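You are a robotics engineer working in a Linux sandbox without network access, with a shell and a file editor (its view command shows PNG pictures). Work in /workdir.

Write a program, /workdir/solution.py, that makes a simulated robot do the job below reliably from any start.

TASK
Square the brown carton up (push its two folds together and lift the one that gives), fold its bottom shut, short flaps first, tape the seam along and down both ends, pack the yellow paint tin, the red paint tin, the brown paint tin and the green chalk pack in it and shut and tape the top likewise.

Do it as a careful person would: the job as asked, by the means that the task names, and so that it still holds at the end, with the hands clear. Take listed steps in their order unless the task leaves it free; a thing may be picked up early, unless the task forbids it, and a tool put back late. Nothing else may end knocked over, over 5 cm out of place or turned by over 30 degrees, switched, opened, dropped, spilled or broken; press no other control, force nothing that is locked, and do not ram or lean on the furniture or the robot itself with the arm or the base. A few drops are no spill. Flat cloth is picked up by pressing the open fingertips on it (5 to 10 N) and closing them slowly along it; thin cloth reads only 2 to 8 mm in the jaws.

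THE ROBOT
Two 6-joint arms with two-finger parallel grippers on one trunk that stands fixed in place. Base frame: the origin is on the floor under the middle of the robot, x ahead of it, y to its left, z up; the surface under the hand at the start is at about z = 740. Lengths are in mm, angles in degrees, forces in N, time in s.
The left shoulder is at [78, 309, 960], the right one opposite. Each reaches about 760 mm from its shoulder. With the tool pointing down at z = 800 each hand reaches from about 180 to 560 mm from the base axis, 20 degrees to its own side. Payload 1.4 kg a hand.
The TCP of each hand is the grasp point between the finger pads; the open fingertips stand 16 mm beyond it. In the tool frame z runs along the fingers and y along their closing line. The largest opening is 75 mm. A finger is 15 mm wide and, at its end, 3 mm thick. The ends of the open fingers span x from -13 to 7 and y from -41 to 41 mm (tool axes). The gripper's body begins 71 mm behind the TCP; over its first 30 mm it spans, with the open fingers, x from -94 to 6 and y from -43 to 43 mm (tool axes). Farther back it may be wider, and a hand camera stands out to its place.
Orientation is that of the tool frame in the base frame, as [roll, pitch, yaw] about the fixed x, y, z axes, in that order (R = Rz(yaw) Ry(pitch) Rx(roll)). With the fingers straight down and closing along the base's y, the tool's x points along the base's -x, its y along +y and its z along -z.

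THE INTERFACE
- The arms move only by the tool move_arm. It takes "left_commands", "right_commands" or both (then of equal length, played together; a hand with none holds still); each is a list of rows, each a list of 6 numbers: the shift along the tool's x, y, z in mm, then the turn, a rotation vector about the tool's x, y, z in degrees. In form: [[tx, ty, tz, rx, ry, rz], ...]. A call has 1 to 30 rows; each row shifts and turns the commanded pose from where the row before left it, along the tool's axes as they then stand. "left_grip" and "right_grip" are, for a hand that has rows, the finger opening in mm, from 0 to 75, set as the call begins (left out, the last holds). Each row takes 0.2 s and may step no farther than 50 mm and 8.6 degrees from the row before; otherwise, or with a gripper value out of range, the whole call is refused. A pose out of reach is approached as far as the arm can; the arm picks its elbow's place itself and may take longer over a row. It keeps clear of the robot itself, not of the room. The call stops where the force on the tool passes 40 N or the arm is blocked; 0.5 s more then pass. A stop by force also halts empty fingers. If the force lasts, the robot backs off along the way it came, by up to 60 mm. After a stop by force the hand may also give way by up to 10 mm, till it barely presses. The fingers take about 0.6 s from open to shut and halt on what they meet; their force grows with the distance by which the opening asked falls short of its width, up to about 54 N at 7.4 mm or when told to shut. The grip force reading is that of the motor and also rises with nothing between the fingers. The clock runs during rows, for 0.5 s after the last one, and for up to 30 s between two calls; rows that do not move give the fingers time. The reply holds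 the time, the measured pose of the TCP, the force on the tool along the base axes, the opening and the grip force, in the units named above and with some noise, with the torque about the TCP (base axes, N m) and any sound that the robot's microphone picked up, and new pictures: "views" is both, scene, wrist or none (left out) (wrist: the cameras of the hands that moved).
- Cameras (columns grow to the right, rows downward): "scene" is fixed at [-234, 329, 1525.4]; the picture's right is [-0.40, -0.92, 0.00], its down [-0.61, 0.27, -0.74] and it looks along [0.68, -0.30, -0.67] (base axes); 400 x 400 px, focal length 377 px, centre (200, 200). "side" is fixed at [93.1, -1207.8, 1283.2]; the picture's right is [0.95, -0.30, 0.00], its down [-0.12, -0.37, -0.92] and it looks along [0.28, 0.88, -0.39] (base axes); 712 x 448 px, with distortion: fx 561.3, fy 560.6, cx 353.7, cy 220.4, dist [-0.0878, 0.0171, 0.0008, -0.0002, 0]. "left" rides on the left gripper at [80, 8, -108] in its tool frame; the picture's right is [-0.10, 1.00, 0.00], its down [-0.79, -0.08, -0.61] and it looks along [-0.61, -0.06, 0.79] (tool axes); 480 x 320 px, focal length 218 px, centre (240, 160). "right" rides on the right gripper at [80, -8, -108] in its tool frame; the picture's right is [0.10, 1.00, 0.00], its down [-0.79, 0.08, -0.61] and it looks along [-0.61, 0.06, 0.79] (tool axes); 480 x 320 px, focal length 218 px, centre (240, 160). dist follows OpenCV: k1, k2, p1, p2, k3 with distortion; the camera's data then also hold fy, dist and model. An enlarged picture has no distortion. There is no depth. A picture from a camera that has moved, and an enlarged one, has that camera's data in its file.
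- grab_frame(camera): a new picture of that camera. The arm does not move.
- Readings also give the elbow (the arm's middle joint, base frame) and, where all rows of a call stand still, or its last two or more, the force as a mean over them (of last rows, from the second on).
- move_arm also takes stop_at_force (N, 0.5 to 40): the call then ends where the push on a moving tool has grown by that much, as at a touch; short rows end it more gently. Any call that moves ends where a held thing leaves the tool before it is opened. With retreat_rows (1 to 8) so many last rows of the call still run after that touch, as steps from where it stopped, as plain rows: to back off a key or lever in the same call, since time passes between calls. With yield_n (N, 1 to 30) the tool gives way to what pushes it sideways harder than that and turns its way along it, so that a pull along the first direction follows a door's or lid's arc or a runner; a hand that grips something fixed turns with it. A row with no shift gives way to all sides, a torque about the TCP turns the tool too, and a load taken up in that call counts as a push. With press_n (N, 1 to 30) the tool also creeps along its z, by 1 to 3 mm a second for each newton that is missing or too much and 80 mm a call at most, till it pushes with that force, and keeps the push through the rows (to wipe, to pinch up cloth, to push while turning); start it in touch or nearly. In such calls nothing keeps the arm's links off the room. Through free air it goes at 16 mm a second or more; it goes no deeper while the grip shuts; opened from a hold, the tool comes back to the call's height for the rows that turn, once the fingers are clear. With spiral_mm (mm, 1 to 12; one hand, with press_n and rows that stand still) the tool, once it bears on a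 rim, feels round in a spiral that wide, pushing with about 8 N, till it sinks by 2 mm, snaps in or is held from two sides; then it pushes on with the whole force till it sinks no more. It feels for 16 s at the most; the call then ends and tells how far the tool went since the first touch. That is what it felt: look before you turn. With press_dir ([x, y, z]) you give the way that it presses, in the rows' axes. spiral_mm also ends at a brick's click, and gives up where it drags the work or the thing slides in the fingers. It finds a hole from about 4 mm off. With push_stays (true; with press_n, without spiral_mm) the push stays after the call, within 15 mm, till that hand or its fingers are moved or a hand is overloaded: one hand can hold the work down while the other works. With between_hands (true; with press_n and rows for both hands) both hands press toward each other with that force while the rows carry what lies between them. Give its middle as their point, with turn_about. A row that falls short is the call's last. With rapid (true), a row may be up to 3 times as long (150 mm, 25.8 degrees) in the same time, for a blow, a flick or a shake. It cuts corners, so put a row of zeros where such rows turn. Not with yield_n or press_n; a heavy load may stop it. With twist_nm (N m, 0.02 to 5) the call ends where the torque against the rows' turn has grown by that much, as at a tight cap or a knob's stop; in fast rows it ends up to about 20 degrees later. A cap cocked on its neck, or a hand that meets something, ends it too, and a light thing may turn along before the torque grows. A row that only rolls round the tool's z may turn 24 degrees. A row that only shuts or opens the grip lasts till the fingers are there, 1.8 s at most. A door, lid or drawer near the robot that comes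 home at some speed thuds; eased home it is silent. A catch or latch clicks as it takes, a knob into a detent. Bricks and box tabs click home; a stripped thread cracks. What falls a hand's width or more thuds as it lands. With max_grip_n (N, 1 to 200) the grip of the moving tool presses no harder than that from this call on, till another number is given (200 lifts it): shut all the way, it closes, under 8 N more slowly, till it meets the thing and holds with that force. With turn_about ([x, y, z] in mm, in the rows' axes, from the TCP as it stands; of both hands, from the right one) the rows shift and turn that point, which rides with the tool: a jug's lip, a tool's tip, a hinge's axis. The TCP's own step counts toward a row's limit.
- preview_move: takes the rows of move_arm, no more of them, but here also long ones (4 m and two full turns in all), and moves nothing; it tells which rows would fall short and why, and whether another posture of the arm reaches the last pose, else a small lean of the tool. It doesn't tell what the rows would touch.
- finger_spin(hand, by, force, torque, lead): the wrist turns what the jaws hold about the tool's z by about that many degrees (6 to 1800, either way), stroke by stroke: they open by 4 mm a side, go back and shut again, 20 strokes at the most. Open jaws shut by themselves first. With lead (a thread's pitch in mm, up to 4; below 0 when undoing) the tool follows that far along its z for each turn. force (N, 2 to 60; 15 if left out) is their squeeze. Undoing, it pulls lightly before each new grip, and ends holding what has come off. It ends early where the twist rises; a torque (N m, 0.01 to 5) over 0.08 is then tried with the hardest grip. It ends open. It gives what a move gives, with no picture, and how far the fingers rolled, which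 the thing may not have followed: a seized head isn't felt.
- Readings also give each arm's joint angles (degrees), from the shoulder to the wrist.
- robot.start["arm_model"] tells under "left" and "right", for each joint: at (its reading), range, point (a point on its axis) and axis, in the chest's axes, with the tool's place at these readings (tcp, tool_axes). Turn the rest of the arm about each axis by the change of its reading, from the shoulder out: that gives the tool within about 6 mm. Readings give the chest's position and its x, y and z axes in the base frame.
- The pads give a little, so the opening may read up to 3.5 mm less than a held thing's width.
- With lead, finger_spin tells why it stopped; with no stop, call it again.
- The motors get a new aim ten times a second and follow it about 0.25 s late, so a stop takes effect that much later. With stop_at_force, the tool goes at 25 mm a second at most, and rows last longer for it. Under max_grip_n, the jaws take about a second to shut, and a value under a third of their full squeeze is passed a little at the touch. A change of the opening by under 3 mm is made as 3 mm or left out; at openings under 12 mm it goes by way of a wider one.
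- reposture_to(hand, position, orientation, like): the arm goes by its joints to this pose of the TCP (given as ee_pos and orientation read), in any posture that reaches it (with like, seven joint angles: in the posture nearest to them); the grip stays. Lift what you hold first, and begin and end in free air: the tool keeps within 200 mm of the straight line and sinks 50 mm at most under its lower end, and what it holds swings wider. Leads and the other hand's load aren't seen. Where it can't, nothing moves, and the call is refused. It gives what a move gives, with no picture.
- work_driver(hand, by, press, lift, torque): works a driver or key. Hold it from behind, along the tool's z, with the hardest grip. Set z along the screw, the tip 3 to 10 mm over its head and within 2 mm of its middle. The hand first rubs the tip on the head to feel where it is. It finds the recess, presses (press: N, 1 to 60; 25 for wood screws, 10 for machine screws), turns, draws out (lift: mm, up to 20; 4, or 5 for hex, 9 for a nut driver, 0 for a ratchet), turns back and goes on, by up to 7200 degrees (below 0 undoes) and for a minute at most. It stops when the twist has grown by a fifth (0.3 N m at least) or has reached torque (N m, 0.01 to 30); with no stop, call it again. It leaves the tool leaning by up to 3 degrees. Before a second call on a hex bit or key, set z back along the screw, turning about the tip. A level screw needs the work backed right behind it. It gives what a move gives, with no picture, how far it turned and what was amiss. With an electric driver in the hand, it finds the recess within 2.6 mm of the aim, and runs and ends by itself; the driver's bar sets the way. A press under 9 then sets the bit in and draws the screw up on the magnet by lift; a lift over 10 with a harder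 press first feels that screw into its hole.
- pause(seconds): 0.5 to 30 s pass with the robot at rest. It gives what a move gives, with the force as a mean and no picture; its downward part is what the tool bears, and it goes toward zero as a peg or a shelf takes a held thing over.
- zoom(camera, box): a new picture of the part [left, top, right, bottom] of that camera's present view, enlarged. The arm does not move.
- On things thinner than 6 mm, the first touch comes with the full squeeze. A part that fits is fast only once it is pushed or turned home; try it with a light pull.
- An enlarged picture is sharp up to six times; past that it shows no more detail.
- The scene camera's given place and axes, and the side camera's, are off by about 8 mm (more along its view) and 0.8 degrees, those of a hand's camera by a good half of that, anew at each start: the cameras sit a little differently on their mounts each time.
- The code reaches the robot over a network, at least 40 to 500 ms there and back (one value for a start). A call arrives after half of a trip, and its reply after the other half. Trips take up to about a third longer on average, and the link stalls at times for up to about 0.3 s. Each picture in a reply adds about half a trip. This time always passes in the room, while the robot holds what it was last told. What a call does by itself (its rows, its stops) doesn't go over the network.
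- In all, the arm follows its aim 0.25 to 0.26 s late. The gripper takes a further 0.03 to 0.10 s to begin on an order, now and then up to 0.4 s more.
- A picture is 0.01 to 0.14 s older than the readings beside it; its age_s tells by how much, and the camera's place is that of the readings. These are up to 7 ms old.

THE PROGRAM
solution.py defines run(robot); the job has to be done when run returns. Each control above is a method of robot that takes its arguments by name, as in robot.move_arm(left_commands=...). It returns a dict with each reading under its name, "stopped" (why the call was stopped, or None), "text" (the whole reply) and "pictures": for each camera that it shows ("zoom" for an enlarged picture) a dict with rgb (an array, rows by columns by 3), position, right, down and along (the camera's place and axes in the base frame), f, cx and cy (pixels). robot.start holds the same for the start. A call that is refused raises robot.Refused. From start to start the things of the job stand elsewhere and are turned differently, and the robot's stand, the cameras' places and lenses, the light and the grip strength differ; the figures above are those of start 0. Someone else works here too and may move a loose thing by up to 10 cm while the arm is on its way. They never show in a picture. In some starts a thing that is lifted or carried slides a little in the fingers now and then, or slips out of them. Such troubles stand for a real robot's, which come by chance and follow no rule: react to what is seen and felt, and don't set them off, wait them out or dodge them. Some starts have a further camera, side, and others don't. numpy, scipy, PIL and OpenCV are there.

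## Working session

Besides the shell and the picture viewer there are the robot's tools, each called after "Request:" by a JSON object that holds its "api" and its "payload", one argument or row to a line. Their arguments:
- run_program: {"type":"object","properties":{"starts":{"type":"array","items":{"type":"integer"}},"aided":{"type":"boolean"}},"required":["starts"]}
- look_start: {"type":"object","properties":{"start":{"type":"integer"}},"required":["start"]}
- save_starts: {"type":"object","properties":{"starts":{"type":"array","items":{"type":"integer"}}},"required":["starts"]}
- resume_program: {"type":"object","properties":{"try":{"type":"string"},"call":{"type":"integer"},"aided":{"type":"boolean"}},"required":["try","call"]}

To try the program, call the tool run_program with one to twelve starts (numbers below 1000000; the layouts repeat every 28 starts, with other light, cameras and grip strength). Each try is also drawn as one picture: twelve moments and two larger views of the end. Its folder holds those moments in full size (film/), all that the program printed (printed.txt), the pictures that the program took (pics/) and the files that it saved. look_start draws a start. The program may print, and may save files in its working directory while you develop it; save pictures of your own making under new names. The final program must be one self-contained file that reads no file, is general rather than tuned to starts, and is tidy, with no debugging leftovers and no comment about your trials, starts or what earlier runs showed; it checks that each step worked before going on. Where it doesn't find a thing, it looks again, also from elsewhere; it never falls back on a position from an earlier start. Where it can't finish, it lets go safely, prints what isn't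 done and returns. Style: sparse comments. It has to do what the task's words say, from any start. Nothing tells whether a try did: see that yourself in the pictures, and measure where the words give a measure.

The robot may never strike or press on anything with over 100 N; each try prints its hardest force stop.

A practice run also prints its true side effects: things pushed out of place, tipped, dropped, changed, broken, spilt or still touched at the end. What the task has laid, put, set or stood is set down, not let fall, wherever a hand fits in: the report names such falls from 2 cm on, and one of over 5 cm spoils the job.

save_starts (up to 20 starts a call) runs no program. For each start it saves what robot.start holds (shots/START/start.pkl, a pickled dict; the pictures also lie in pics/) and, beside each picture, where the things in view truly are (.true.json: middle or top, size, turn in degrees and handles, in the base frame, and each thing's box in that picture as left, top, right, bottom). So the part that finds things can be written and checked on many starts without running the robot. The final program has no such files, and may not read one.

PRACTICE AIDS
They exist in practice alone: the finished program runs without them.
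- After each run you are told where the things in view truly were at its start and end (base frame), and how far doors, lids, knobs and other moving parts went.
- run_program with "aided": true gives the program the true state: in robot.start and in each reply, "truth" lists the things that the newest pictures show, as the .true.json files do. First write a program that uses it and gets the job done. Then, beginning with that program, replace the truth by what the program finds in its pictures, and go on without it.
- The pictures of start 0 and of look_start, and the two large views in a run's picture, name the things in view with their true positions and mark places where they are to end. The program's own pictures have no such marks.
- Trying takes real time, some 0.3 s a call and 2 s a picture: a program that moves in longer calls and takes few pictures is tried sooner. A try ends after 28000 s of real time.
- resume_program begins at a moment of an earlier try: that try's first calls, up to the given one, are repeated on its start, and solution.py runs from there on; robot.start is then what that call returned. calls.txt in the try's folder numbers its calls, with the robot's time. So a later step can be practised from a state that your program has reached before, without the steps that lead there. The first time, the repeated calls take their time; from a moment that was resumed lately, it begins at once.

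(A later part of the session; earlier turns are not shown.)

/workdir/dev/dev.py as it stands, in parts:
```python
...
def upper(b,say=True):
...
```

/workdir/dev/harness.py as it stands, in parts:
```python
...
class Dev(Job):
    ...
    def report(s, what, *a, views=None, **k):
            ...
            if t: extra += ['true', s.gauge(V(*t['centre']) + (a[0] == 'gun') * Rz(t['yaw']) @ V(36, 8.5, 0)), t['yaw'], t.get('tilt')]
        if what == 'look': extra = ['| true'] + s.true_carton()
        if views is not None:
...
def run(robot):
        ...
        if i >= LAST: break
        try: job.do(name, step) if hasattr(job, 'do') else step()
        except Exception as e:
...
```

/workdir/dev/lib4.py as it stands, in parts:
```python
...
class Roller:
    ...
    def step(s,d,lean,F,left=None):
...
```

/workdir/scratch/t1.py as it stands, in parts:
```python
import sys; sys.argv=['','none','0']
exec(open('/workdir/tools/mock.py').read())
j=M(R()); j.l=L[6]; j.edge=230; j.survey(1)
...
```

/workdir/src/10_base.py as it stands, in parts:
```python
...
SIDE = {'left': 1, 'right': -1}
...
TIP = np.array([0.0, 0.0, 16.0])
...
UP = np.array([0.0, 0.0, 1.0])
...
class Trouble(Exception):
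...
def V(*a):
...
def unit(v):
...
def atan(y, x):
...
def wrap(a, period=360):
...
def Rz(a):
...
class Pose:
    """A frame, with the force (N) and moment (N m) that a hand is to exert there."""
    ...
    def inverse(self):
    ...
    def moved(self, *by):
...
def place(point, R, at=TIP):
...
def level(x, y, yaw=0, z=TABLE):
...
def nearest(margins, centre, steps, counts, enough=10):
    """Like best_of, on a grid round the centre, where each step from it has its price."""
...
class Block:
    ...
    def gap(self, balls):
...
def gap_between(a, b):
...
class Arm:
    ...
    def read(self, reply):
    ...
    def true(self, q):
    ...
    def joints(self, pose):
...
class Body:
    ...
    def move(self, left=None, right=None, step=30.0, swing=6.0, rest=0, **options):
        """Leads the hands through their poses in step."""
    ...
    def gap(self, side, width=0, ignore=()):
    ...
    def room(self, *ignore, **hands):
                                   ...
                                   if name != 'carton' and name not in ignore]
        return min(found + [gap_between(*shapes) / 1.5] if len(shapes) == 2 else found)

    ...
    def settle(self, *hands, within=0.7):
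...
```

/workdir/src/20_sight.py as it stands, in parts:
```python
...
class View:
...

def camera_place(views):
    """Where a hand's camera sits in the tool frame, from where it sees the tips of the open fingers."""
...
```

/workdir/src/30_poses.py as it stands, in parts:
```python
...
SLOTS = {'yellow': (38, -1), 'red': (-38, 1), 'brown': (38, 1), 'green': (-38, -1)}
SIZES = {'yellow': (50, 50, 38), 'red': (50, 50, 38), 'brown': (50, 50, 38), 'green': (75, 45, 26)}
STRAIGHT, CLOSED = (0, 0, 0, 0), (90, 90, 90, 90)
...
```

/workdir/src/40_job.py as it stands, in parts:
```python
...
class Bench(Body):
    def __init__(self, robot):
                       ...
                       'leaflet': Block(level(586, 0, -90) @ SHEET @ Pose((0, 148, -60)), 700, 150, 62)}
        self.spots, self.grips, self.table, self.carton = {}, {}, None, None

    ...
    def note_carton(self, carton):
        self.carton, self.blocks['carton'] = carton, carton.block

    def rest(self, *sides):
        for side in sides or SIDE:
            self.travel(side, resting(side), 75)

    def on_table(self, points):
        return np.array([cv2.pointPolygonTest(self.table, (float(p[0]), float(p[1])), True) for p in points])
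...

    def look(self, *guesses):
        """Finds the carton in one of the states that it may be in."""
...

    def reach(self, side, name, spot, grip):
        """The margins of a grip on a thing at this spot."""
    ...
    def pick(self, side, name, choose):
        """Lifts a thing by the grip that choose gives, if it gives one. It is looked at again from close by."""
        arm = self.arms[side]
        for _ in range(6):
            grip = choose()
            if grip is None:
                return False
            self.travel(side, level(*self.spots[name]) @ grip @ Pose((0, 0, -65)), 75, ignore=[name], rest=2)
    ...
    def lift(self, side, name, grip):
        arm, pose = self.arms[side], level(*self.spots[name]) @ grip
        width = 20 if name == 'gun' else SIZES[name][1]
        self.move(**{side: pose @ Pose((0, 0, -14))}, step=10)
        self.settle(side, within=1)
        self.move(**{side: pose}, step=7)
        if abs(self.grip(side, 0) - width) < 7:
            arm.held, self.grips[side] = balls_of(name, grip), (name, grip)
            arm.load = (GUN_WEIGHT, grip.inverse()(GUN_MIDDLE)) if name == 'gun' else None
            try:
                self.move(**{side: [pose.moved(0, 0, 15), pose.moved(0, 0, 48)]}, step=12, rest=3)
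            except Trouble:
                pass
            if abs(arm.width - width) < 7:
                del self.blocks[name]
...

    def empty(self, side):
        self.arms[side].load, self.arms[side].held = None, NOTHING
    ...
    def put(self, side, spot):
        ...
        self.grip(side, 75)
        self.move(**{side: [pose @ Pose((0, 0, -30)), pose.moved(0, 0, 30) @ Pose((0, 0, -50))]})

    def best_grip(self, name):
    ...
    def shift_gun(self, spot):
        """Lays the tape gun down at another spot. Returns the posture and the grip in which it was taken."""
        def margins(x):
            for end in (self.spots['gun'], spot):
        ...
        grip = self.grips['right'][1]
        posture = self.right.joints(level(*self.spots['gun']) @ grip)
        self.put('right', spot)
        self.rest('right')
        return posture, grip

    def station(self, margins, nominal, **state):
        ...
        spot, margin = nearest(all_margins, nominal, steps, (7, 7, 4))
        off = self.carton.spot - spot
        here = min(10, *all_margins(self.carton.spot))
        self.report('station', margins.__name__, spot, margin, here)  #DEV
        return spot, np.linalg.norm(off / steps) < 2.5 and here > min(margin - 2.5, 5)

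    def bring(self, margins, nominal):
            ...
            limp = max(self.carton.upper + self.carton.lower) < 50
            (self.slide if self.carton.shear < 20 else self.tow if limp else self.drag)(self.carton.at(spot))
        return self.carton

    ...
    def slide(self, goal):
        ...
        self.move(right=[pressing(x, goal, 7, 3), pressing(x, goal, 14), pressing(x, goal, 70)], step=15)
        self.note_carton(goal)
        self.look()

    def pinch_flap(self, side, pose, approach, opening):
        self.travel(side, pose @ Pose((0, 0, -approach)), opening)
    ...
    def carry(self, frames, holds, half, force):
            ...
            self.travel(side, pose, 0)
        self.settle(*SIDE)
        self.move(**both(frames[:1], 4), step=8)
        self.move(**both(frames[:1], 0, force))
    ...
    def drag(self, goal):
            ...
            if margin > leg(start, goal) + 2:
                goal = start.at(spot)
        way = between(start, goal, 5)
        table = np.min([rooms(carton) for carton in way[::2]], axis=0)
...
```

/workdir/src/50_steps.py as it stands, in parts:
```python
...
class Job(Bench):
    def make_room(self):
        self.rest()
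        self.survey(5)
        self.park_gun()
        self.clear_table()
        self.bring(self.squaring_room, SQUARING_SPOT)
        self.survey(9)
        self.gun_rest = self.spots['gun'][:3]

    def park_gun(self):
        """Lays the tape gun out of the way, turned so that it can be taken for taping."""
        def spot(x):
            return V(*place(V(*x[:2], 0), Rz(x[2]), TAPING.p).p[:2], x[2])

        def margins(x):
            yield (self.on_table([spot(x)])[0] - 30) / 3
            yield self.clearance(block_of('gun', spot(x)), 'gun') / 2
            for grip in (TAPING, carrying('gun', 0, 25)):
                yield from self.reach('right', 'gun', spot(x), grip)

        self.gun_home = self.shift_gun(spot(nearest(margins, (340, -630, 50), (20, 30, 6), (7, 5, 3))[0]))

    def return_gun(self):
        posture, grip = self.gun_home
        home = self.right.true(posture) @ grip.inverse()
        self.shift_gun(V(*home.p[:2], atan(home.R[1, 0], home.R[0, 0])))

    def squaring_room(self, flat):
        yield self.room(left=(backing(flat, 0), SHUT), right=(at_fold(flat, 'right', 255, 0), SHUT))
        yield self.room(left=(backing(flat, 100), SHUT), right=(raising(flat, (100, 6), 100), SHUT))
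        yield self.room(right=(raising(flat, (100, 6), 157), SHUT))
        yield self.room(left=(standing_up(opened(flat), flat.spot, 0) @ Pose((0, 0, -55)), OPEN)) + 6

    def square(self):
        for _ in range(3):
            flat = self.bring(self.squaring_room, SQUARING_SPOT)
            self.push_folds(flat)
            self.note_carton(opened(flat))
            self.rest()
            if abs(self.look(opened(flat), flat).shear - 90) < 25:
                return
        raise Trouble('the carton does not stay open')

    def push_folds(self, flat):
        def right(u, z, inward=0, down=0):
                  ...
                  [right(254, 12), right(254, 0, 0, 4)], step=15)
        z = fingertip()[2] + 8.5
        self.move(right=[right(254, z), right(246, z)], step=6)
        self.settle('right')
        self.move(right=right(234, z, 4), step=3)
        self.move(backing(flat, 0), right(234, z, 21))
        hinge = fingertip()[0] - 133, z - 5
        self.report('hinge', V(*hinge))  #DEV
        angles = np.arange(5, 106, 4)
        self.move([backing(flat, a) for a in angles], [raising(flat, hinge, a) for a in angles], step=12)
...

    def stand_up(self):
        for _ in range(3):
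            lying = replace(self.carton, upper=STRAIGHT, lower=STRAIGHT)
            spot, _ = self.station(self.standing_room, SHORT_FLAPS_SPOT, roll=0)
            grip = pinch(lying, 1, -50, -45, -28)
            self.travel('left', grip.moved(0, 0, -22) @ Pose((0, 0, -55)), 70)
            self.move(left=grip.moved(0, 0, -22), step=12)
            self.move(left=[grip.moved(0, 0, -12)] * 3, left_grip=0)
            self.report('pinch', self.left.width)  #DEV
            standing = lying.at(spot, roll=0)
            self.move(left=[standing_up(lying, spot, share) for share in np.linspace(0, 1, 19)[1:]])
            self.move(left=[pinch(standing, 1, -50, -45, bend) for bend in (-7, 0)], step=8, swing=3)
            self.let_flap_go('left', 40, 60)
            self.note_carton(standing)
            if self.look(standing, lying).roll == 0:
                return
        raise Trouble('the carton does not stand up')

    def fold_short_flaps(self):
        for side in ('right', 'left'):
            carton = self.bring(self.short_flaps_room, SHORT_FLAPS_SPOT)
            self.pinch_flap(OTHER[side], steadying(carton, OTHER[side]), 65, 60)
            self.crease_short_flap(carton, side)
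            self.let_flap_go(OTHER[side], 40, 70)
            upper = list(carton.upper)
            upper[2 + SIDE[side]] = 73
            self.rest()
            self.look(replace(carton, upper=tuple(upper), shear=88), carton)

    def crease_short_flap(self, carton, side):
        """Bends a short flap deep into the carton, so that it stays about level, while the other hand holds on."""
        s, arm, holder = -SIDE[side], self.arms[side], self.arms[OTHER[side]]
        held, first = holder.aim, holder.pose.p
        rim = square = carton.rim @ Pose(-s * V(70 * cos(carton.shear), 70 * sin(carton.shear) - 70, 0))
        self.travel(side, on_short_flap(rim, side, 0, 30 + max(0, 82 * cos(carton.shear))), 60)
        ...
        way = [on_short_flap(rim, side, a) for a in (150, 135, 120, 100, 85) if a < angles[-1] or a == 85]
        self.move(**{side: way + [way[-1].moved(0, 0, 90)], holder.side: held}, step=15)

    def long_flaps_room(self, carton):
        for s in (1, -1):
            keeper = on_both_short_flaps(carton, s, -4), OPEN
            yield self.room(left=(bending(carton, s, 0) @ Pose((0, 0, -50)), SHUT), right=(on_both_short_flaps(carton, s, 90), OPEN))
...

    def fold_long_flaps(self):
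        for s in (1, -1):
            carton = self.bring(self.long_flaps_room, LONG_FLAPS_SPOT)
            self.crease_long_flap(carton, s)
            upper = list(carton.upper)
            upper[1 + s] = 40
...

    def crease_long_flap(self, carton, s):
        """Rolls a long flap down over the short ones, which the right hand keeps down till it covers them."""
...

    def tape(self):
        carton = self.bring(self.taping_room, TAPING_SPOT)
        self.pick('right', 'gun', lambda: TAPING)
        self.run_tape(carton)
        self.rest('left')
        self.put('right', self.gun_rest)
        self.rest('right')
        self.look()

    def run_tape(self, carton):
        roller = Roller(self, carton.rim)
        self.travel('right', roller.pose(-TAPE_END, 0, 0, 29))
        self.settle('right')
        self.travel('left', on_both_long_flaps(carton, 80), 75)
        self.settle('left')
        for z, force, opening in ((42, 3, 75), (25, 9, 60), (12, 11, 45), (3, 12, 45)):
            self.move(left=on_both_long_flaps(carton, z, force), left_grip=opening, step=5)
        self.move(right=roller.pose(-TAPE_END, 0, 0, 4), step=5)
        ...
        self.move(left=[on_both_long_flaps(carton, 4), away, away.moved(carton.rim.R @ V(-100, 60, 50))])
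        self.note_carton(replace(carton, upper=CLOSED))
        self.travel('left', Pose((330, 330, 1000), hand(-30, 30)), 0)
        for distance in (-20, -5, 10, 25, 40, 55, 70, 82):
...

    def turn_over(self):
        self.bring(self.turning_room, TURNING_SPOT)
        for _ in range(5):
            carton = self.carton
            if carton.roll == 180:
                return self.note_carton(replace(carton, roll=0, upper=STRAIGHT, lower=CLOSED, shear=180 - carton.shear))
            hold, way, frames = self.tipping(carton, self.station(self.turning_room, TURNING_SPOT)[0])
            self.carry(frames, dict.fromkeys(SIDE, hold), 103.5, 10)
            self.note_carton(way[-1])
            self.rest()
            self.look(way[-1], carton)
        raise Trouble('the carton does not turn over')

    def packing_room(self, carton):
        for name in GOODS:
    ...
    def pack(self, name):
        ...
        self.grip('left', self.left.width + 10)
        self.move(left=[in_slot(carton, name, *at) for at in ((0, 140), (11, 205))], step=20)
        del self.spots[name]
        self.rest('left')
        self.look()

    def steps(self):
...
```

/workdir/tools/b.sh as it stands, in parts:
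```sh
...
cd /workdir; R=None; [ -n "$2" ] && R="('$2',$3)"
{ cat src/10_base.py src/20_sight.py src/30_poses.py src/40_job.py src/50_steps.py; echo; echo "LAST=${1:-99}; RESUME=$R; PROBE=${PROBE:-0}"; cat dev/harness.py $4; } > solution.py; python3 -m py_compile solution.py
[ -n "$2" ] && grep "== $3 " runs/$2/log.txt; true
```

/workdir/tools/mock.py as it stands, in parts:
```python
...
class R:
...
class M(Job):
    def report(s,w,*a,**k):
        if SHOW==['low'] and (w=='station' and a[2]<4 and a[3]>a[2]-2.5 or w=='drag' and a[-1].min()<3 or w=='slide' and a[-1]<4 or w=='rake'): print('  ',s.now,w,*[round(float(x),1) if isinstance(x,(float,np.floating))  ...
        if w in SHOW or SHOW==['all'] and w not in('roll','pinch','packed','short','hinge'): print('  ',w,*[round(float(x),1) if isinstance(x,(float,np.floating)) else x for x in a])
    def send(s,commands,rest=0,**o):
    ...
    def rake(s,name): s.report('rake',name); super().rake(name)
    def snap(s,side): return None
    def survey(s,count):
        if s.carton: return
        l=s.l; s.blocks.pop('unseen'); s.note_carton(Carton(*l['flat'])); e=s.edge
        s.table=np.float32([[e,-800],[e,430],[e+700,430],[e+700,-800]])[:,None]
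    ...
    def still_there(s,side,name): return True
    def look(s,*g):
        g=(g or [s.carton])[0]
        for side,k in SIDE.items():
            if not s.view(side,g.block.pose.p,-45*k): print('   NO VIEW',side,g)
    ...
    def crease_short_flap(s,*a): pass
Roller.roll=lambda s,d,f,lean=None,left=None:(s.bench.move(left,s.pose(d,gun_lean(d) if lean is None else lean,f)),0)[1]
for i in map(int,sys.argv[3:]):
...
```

View /workdir/runs/099_start6/film.png

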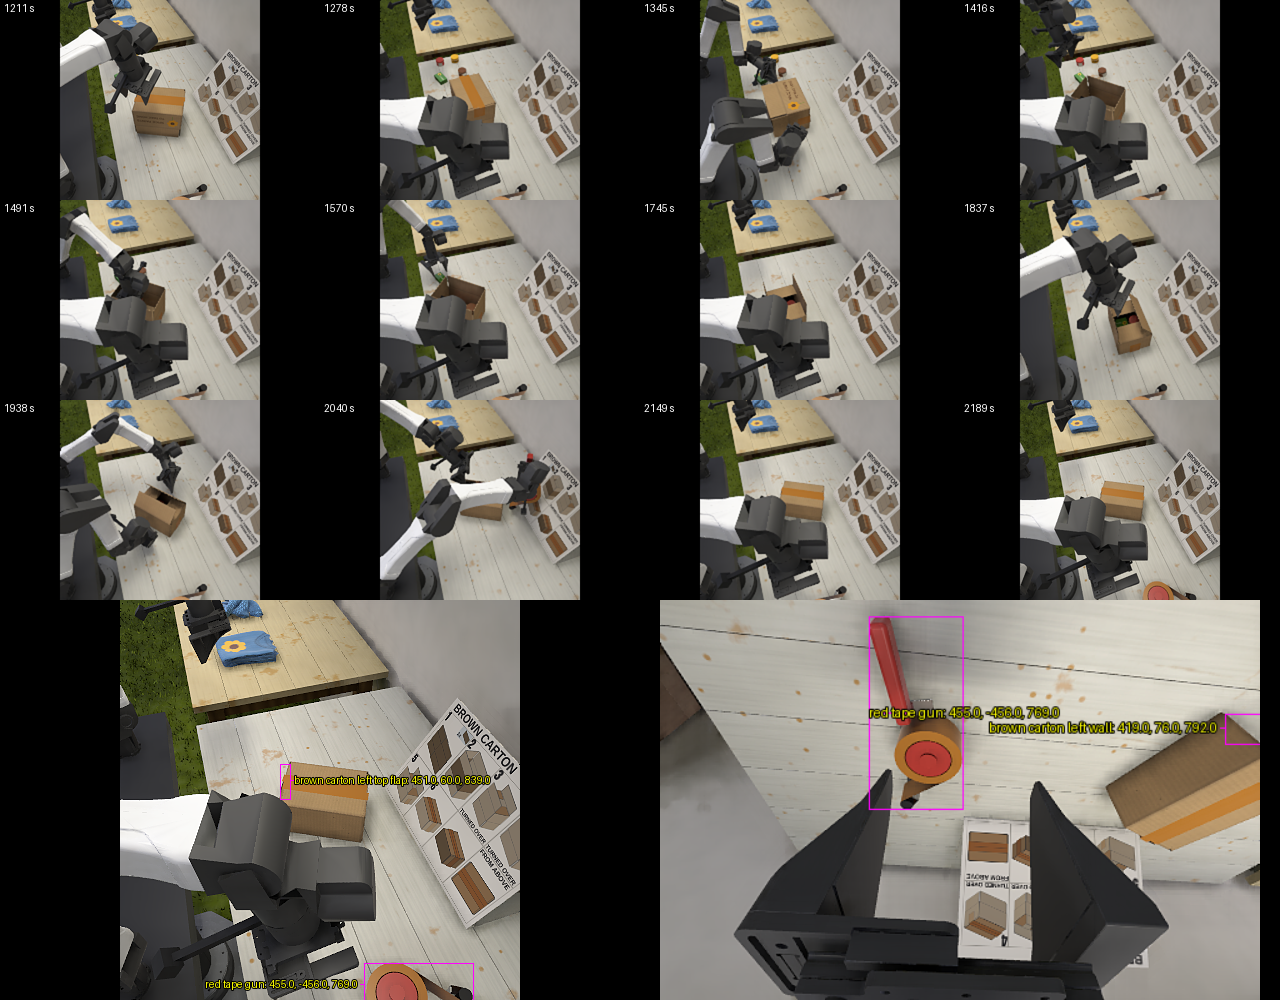

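```bash
cd /workdir; python3 - <<'E'
def sub(s,a,b,n=1):
    assert s.count(a)>=1,a
    return s.replace(a,b)
p='src/10_base.py'; s=open(p).read()
s=sub(s,"found + [gap_between(*shapes) / 1.5] if","found + [(gap_between(*shapes) - 5) / 1.5] if")
open(p,'w').write(s)

p='src/20_sight.py'; s=open(p).read()
s=sub(s,"def camera_place(views):",'''def tape_shown(views, rim):
    """How much of the seam and of each end below it shows tape; None for a part that no view faces."""
    parts = [(UP, slab(range(-90, 91, 10), (-8, 8), [3.5]))]
    parts += [(V(end, 0, 0), slab([103.5 * end], (-8, 8), (-8, -16, -24, -32))) for end in (1, -1)]
    for normal, points in parts:
        facing = [view for view in views if unit(rim.inverse()(view.camera().p) - points.mean(0)) @ normal > 0.25]
        like, count = colour_at(facing, 'tape', rim(points))
        yield (like[count > 0.5] > 0.3).mean() if np.mean(count > 0.5) > 0.5 else None


def camera_place(views):''')
open(p,'w').write(s)

p='src/40_job.py'; s=open(p).read()
s=sub(s,"self.spots, self.grips, self.table, self.carton = {}, {}, None, None","self.spots, self.grips, self.views = {}, {}, []\n        self.table = self.carton = self.expected = self.gun_home = None")
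s=sub(s,"self.carton, self.blocks['carton'] = carton, carton.block","self.carton, self.blocks['carton'], self.expected = carton, carton.block, None")
s=sub(s,"""            self.travel(side, resting(side), 75)

    def on_table""","""            arm = self.arms[side]
            if arm.width < 70 or np.abs(arm.joints(resting(side)) - arm.q).max() > 3:
                self.travel(side, resting(side), 75)

    def on_table""")
i=s.index("    def look(self"); j=s.index("    def reach(self")
s=s[:i]+'''    def look(self):
        """Finds the carton, in the state that the last move was to bring about or in the one before."""
        guesses, self.views = [guess for guess in (self.expected, self.carton) if guess], []
        self.blocks['carton'] = guesses[0].block
        self.rest()
        for swing in (45, 10):
            for side, s in SIDE.items():
                self.views += self.view(side, guesses[0].block.pose.p, -swing * s)
                self.rest(side)
            carton, seen = max((find_carton(self.views, guess) for guess in guesses), key=lambda found: found[1])
            self.report('look', carton, seen, views=self.views, guesses=guesses)  #DEV
            if seen > 0.75:
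                break
        if seen < 0.5:
            raise Trouble('the carton is not to be made out')
        self.note_carton(carton)
        return carton

'''+s[j:]
s=sub(s,"""        arm, pose = self.arms[side], level(*self.spots[name]) @ grip
        width = 20 if name == 'gun' else SIZES[name][1]
""","""        arm, pose = self.arms[side], level(*self.spots[name]) @ grip
""")
s=sub(s,"if abs(self.grip(side, 0) - width) < 7:","self.grip(side, 0)\n        if self.holds(side, name):\n            if name == 'gun': self.report('inhand', grip.R[0, 0], views=[self.snap(side)])  #DEV")
s=sub(s,"if abs(arm.width - width) < 7:","if self.holds(side, name):")
s=sub(s,"    def empty(self, side):","""    def holds(self, side, name):
        return abs(self.arms[side].width - SIZES[name][1]) < 7

    def empty(self, side):""")
s=sub(s,"""pose.moved(0, 0, 30) @ Pose((0, 0, -50))]})
""","""pose.moved(0, 0, 30) @ Pose((0, 0, -50))]}, rest=2)
        if not self.still_there(side, name):
            self.locate(name)

    def let_go(self):
        \"\"\"Puts back what the hands hold, frees them and takes them out of the way.\"\"\"
        for side, arm in self.arms.items():
            name = self.grips.get(side, [None])[0]
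            if name is None or not self.holds(side, name):
                self.empty(side)
                with suppress(Trouble):
                    self.move(**{side: arm.pose})
                    self.grip(side, min(arm.width + 12, 75))
                    if self.gap(side)(arm.q) < 25:
                        self.move(**{side: (arm.aim @ Pose((0, 0, -40))).moved(0, 0, 30)}, step=12)
                    self.rest(side)
        for side, (name, _) in list(self.grips.items()):
            self.put(side, self.spots[name])
        self.rest()
""")
s=sub(s,'''        """Lays the tape gun down at another spot. Returns the posture and the grip in which it was taken."""
''','''        """Lays the tape gun down at another spot. Its first place is kept as the arm's posture, which no calibration alters."""
''')
s=sub(s,"""        posture = self.right.joints(level(*self.spots['gun']) @ grip)
        self.put('right', spot)
        self.rest('right')
        return posture, grip
""","""        self.gun_home = self.gun_home or (self.right.joints(level(*self.spots['gun']) @ grip), grip)
        self.put('right', spot)
        self.rest('right')
""")
s=sub(s,"""        off = self.carton.spot - spot
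""","""        off = np.linalg.norm((self.carton.spot - spot) / steps)
""")
s=sub(s,"return spot, np.linalg.norm(off / steps) < 2.5 and here > min(margin - 2.5, 5)","return spot, off < 0.3 or off < 2.5 and here > min(margin - 2.5, 5)")
s=sub(s,"""            (self.slide if self.carton.shear < 20 else self.tow if limp else self.drag)(self.carton.at(spot))
""","""            self.expected = self.carton.at(spot)
            (self.slide if self.carton.shear < 20 else self.tow if limp else self.drag)(self.expected)
            self.look()
""")
s=sub(s,"        self.note_carton(goal)\n        self.rest()\n        self.look()\n","")
s=sub(s,"        self.note_carton(goal)\n        self.look()\n","")
s=sub(s,"goal = start.at(spot)\n","goal = self.expected = start.at(spot)\n")
s=sub(s,"        self.settle(*SIDE)\n        self.move(**both(frames[:1], 4)","        self.settle(*SIDE, within=3)\n        self.move(**both(frames[:1], 4)")
s=sub(s,"""        self.grip(side, 0)
        self.report('pinch', side, self.arms[side].width)  #DEV
""","""        self.grip(side, 0)
        self.check_pinch(side)

    def check_pinch(self, side):
        self.report('pinch', side, self.arms[side].width)  #DEV
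        if not 1 < self.arms[side].width < 9:
            raise Trouble('the flap is not between the fingers')
""")
open(p,'w').write(s)

p='src/10_base.py'; s=open(p).read()
s="from contextlib import suppress\n"+s
open(p,'w').write(s)
p='src/30_poses.py'; s=open(p).read()
s=sub(s,"'green': (75, 45, 26)}","'green': (75, 45, 26), 'gun': (320, 20, 58)}")
open(p,'w').write(s)

p='src/50_steps.py'; s=open(p).read()
i=s.index("    def make_room(self):"); j=s.index("    def squaring_room")
s=s[:i]+'''    def make_room(self):
        if self.table is None:
            self.rest()
            self.survey(5)
        self.park_gun()
        self.clear_table()
        self.bring(self.squaring_room, SQUARING_SPOT)
        self.survey(9)

    def park_gun(self):
        """Has the tape gun lie out of the way, turned so that it can be taken for taping."""
        def spot(x):
            return V(*place(V(*x[:2], 0), Rz(x[2]), TAPING.p).p[:2], x[2])

        def margins(spot):
            yield (self.on_table([spot])[0] - 30) / 3
            yield self.clearance(block_of('gun', spot), 'gun') / 2
            for grip in (TAPING, carrying('gun', 0, 25)):
                yield from self.reach('right', 'gun', spot, grip)

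        x, margin = nearest(lambda x: margins(spot(x)), (340, -630, 50), (20, 30, 6), (7, 5, 3))
        here = self.spots['gun'][:3]
        if np.hypot(*(here - spot(x))[:2]) > 70 or min(margins(here)) < min(2, margin - 3):
            self.shift_gun(spot(x))

    def return_gun(self):
        if self.gun_home:
            posture, grip = self.gun_home
            home = self.right.true(posture) @ grip.inverse()
            spot = V(*home.p[:2], atan(home.R[1, 0], home.R[0, 0]))
            self.shift_gun(spot)
            if np.hypot(*self.spots['gun'][:2] - spot[:2]) > 20 or abs(wrap(self.spots['gun'][2] - spot[2])) > 12:
                raise Trouble('the tape gun is not at its place')

'''+s[j:]
i=s.index("    def square(self):"); j=s.index("    def push_folds")
s=s[:i]+'''    def square(self):
        if self.carton.shear < 55:
            flat = self.bring(self.squaring_room, SQUARING_SPOT)
            self.push_folds(flat)
            if self.look().shear < 55:
                raise Trouble('the carton does not stay open')

'''+s[j:]
s=sub(s,"z = fingertip()[2] + 8.5","z = fingertip()[2] + 6.5")
s=sub(s,"""        self.report('hinge', V(*hinge))  #DEV
""","""        span = np.linalg.norm(self.left.pose(TIP) - self.right.pose(0, 3, 16))
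        self.report('hinge', V(*hinge), span)  #DEV
        if not 312 < span < 345:
            raise Trouble('the fingers are not on the folds')
        self.expected = opened(flat)
""")
i=s.index("    def stand_up(self):"); j=s.index("    def crease_short_flap")
s=s[:i]+'''    def stand_up(self):
        if self.carton.roll == 0:
            return
        lying = replace(self.carton, upper=STRAIGHT, lower=STRAIGHT)
        spot, _ = self.station(self.standing_room, SHORT_FLAPS_SPOT, roll=0)
        grip = pinch(lying, 1, -50, -45, -28)
        self.travel('left', grip.moved(0, 0, -22) @ Pose((0, 0, -55)), 70)
        self.move(left=grip.moved(0, 0, -22), step=12)
        self.move(left=[grip.moved(0, 0, -12)] * 4, left_grip=0)
        self.check_pinch('left')
        self.expected = lying.at(spot, roll=0)
        self.move(left=[standing_up(lying, spot, share) for share in np.linspace(0, 1, 19)[1:]])
        self.move(left=[pinch(self.expected, 1, -50, -45, bend) for bend in (-7, 0)], step=8, swing=3)
        self.let_flap_go('left', 40, 60)
        if self.look().roll != 0:
            raise Trouble('the carton does not stand up')

    def fold(self, flap, angle, crease, room, spot):
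        """Creases a flap so that it stays at about this angle."""
        if self.carton.upper[flap] < angle / 2:
            carton = self.bring(room, spot)
            self.expected = replace(carton, upper=carton.upper[:flap] + (angle,) + carton.upper[flap + 1:])
            crease(carton)
            if self.look().upper[flap] < angle / 2:
                raise Trouble('the flap does not stay folded')

    def fold_short_flaps(self):
        for side in ('right', 'left'):
            self.fold(2 + SIDE[side], 74, partial(self.crease_short_flap, side), self.short_flaps_room, SHORT_FLAPS_SPOT)

'''+s[j:]
s=sub(s,"def crease_short_flap(self, carton, side):","def crease_short_flap(self, side, carton):")
s=sub(s,"        held, first = holder.aim, holder.pose.p\n","        self.pinch_flap(holder.side, steadying(carton, holder.side), 65, 60)\n        held, first = holder.aim, holder.pose.p\n")
s=sub(s,"holder.side: held}, step=15)\n","""holder.side: held}, step=15)
        self.let_flap_go(holder.side, 40, 70)
        if angles[-1] > 60:
            self.expected = replace(self.expected, x=rim.p[0], y=rim.p[1], shear=np.clip(carton.shear, 87, 93))
""")
i=s.index("    def fold_long_flaps(self):"); j=s.index("    def crease_long_flap")
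s=s[:i]+'''    def fold_long_flaps(self):
        for s in (1, -1):
            self.fold(1 + s, 40, partial(self.crease_long_flap, s), self.long_flaps_room, LONG_FLAPS_SPOT)

'''+s[j:]
s=sub(s,"def crease_long_flap(self, carton, s):","def crease_long_flap(self, s, carton):")
i=s.index("    def tape(self):"); j=s.index("    def run_tape")
s=s[:i]+'''    def tape(self):
        self.park_gun()
        carton = self.bring(self.taping_room, TAPING_SPOT)
        self.pick('right', 'gun', lambda: TAPING)
        self.run_tape(carton)
        self.rest('left')
        self.report('inhand', 'after', views=[self.snap('right')])  #DEV
        self.put('right', self.spots['gun'])
        carton = self.look()
        views = self.views + self.view('right', carton.rim(103, 0, -25), carton.yaw + 130, 230, 15)
        self.rest()
        shown = list(tape_shown(views, carton.rim))
        self.report('tape', shown, carton, views=views)  #DEV
        if min(carton.upper) < 80 or any(share < 0.7 for share in shown if share is not None):
            raise Trouble('the tape does not lie along the seam and down both ends')

'''+s[j:]
s=sub(s,"""        self.settle('right')
        self.travel('left', on_both_long_flaps""","""        self.settle('right')
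        self.report('inhand', 'before', views=[self.snap('right')])  #DEV
        self.travel('left', on_both_long_flaps""")
s=sub(s,"        self.note_carton(replace(carton, upper=CLOSED))\n","        self.expected = replace(carton, upper=CLOSED)\n        self.blocks['carton'] = self.expected.block\n")
i=s.index("    def turn_over(self):"); j=s.index("    def packing_room")
s=s[:i]+'''    def turn_over(self):
        while self.carton.roll < 180:
            carton = self.bring(self.turning_room, TURNING_SPOT) if self.carton.roll == 0 else self.carton
            hold, way, frames = self.tipping(carton, self.station(self.turning_room, TURNING_SPOT)[0])
            self.expected = way[-1]
            self.carry(frames, dict.fromkeys(SIDE, hold), 103.5, 10)
            if self.look().roll == carton.roll:
                raise Trouble('the carton does not turn over')
        self.note_carton(replace(self.carton, roll=0, upper=STRAIGHT, lower=CLOSED, shear=180 - self.carton.shear))

'''+s[j:]
s=sub(s,"""(11, 205))], step=20)
        del self.spots[name]
        self.rest('left')
        self.look()
""","""(11, 205))], step=20, rest=2)
        self.report('inside', name, carton, views=[self.snap('left')])  #DEV
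        del self.spots[name]
        self.look()

    def do(self, step):
        \"\"\"Runs a step; after a mishap, lets go, looks and runs it again from where things stand.\"\"\"
        for left in (3, 2, 1, 0):
            try:
                if left < 3 and self.carton:
                    self.look()
                return step()
            except Trouble as trouble:
                self.report('TROUBLE', trouble)  #DEV
                with suppress(Trouble):
                    self.let_go()
                if not left:
                    raise
""")
open(p,'w').write(s)
p='dev/harness.py'; s=open(p).read()
s=sub(s,"job.do(name, step) if hasattr(job, 'do') else step()","job.do(step)")
s=sub(s,"        if what == 'look': extra","        if what == 'TROUBLE': extra = [l.strip().split(', ')[-1][3:] for l in traceback.format_exc().split('\\n') if 'File' in l][1:]\n        if what == 'look': extra")
open(p,'w').write(s)
p='tools/mock.py'; s=open(p).read()
s=sub(s,"""    def look(s,*g):
        g=(g or [s.carton])[0]
""","""    def look(s):
        g=s.expected or s.carton; s.blocks['carton']=g.block; s.rest(); s.views=[]
""")
s=sub(s,"    def snap(s,side): return None","""    def snap(s,side):
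        v=View.__new__(View); v.arm=s.arms[side]; v.q=v.arm.q; return v
    def check_pinch(s,side): pass
    def push_folds(s,flat): s.expected=opened(flat)""")
s=sub(s,"Roller.roll=","def tape_shown(views,rim): return [1+(unit(rim.inverse()(v.camera().p)-V(103,0,-20))[0]) for v in views]\nRoller.roll=")
s=sub(s,"'short','hinge')","'short','hinge','inhand','inside')")
open(p,'w').write(s)
E
sed -n 48,70p tools/mock.py; python3 tools/mock.py tape,station 15 6 0 | cut -c1-200
```

```text
    def crease_short_flap(s,*a): pass
def tape_shown(views,rim): return [1+(unit(rim.inverse()(v.camera().p)-V(103,0,-20))[0]) for v in views]
Roller.roll=lambda s,d,f,lean=None,left=None:(s.bench.move(left,s.pose(d,gun_lean(d) if lean is None else lean,f)),0)[1]
for i in map(int,sys.argv[3:]):
    j=M(R()); j.l=L[i]; j.edge=EDGE[i]; t=time.time(); print('start',i)
    for k,(name,step) in enumerate(j.steps()[:int(sys.argv[2])]):
        j.now=k
        try: step()
        except Trouble as e: print('   TROUBLE',k,e); break
    print('  calls',j.robot.n,'cpu',round(time.time()-t))
start 6
   station squaring_room [ 440 -120  -90] 10.0 10
   station squaring_room [ 440 -120  -90] 10.0 10
   station standing_room [390   0 -90] 10.0 -40.0
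   station short_flaps_room [405   0 -90] 10.0 10
   station short_flaps_room [405   0 -90] 10.0 10
   station long_flaps_room [ 480 -120  -85] 10.0 -1.4
   station long_flaps_room [ 480 -120  -85] 10.0 10
   station long_flaps_room [ 480 -120  -85] 10.0 10
   station taping_room [460 -60 -28] 10.0 -456.1
   station taping_room [460 -60 -28] 10.0 -56.0
   station taping_room [460 -60 -28] 10.0 10
   tape [np.float64(1.191051354507321)] Carton(x=np.int64(460), y=np.int64(-60), yaw=np.int64(-28), roll=0, shear=85, upper=(90, 90, 90, 90), lower=(0, 0, 0, 0))
   station turning_room [445   0 -90] 10.0 -501.2
   station turning_room [445   0 -90] 10.0 -234.3
   station turning_room [445   0 -90] 10.0 10
   station turning_room [445   0 -90] 10.0 10
   station turning_room [445   0 -90] 10.0 10
   station packing_room [400  10 -42] 10.0 -65.6
   station packing_room [400  10 -42] 10.0 10
   station packing_room [400  10 -42] 10.0 10
   station packing_room [400  10 -42] 10.0 10
   station packing_room [400  10 -42] 10.0 10
   station short_flaps_room [420  30 -96] 10.0 -214.7
   station short_flaps_room [420  30 -96] 10.0 10
   station short_flaps_room [420  30 -96] 10.0 10
   station long_flaps_room [ 480 -120  -91] 6.2 -43.5
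   station long_flaps_room [ 480 -120  -91] 6.2 6.2
   station long_flaps_room [ 480 -120  -91] 6.2 6.2
   station taping_room [505   0 -28] 10.0 -473.2
   station taping_room [505   0 -28] 10.0 -89.8
   station taping_room [505   0 -28] 10.0 10.0
   tape [np.float64(1.2990437608502965)] Carton(x=np.int64(505), y=np.int64(0), yaw=np.int64(-28), roll=0, shear=95, upper=(90, 90, 90, 90), lower=(90, 90, 90, 90))
  calls 521 cpu 21
start 0
   station squaring_room [ 395 -150  -90] 10.0 -36.2
   station squaring_room [ 395 -150  -90] 10.0 10
   station squaring_room [ 395 -150  -90] 10.0 10
   station standing_room [390   0 -90] 10.0 -8.1
   station short_flaps_room [405   0 -90] 10.0 10
   station short_flaps_room [405   0 -90] 10.0 10
   station long_flaps_room [ 450 -150  -79] 10.0 -1.4
   station long_flaps_room [ 450 -150  -79] 10.0 10
   station long_flaps_room [ 450 -150  -79] 10.0 10
   station taping_room [400 -30 -28] 10.0 -382.3
   station taping_room [400 -30 -28] 10.0 -2.3
   station taping_room [400 -30 -28] 10.0 10
   tape [np.float64(1.169863353409152)] Carton(x=np.int64(400), y=np.int64(-30), yaw=np.int64(-28), roll=0, shear=85, upper=(90, 90, 90, 90), lower=(0, 0, 0, 0))
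   station turning_room [415 -90 -96] 9.6 -391.9
   station turning_room [415 -90 -96] 9.6 -151.6
   station turning_room [415 -90 -96] 9.6 9.6
   station turning_room [415 -90 -96] 9.6 9.6
   station turning_room [415 -90 -96] 9.6 9.6
   station packing_room [400  10 -42] 10.0 -124.5
   station packing_room [400  10 -42] 10.0 10
   station packing_room [400  10 -42] 10.0 10
   station packing_room [400  10 -42] 10.0 10
   station packing_room [400  10 -42] 10.0 10
   station short_flaps_room [420  30 -96] 10.0 -214.7
   station short_flaps_room [420  30 -96] 10.0 10
   station short_flaps_room [420  30 -96] 10.0 10
   station long_flaps_room [ 465 -210  -79] 6.3 -43.5
   station long_flaps_room [ 465 -210  -79] 6.3 6.3
   station long_flaps_room [ 465 -210  -79] 6.3 6.3
   station taping_room [475 120 -22] 3.1 -452.7
   station taping_room [475 120 -22] 3.1 -6.1
   station taping_room [475 120 -22] 3.1 3.1
   tape [np.float64(1.0663512037623364)] Carton(x=np.int64(475), y=np.int64(120), yaw=np.int64(-22), roll=0, shear=95, upper=(90, 90, 90, 90), lower=(90, 90, 90, 90))
  calls 568 cpu 29
```

```bash
cd /workdir; sed -i 's/carton.yaw + 130, 230, 15)/carton.yaw + 135, 200, 45)/' src/50_steps.py; python3 tools/mock.py tape 15 6 0 | cut -c1-100; tools/b.sh 99
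```

```text
start 6
   tape [np.float64(1.303267053290452)] Carton(x=np.int64(460), y=np.int64(-60), yaw=np.int64(-28), 
   tape [np.float64(1.4116383510361206)] Carton(x=np.int64(505), y=np.int64(0), yaw=np.int64(-28), r
  calls 521 cpu 20
start 0
   tape [np.float64(1.4116397581215943)] Carton(x=np.int64(400), y=np.int64(-30), yaw=np.int64(-28),
   tape [np.float64(1.3373212628001485)] Carton(x=np.int64(475), y=np.int64(120), yaw=np.int64(-22),
  calls 568 cpu 28
```

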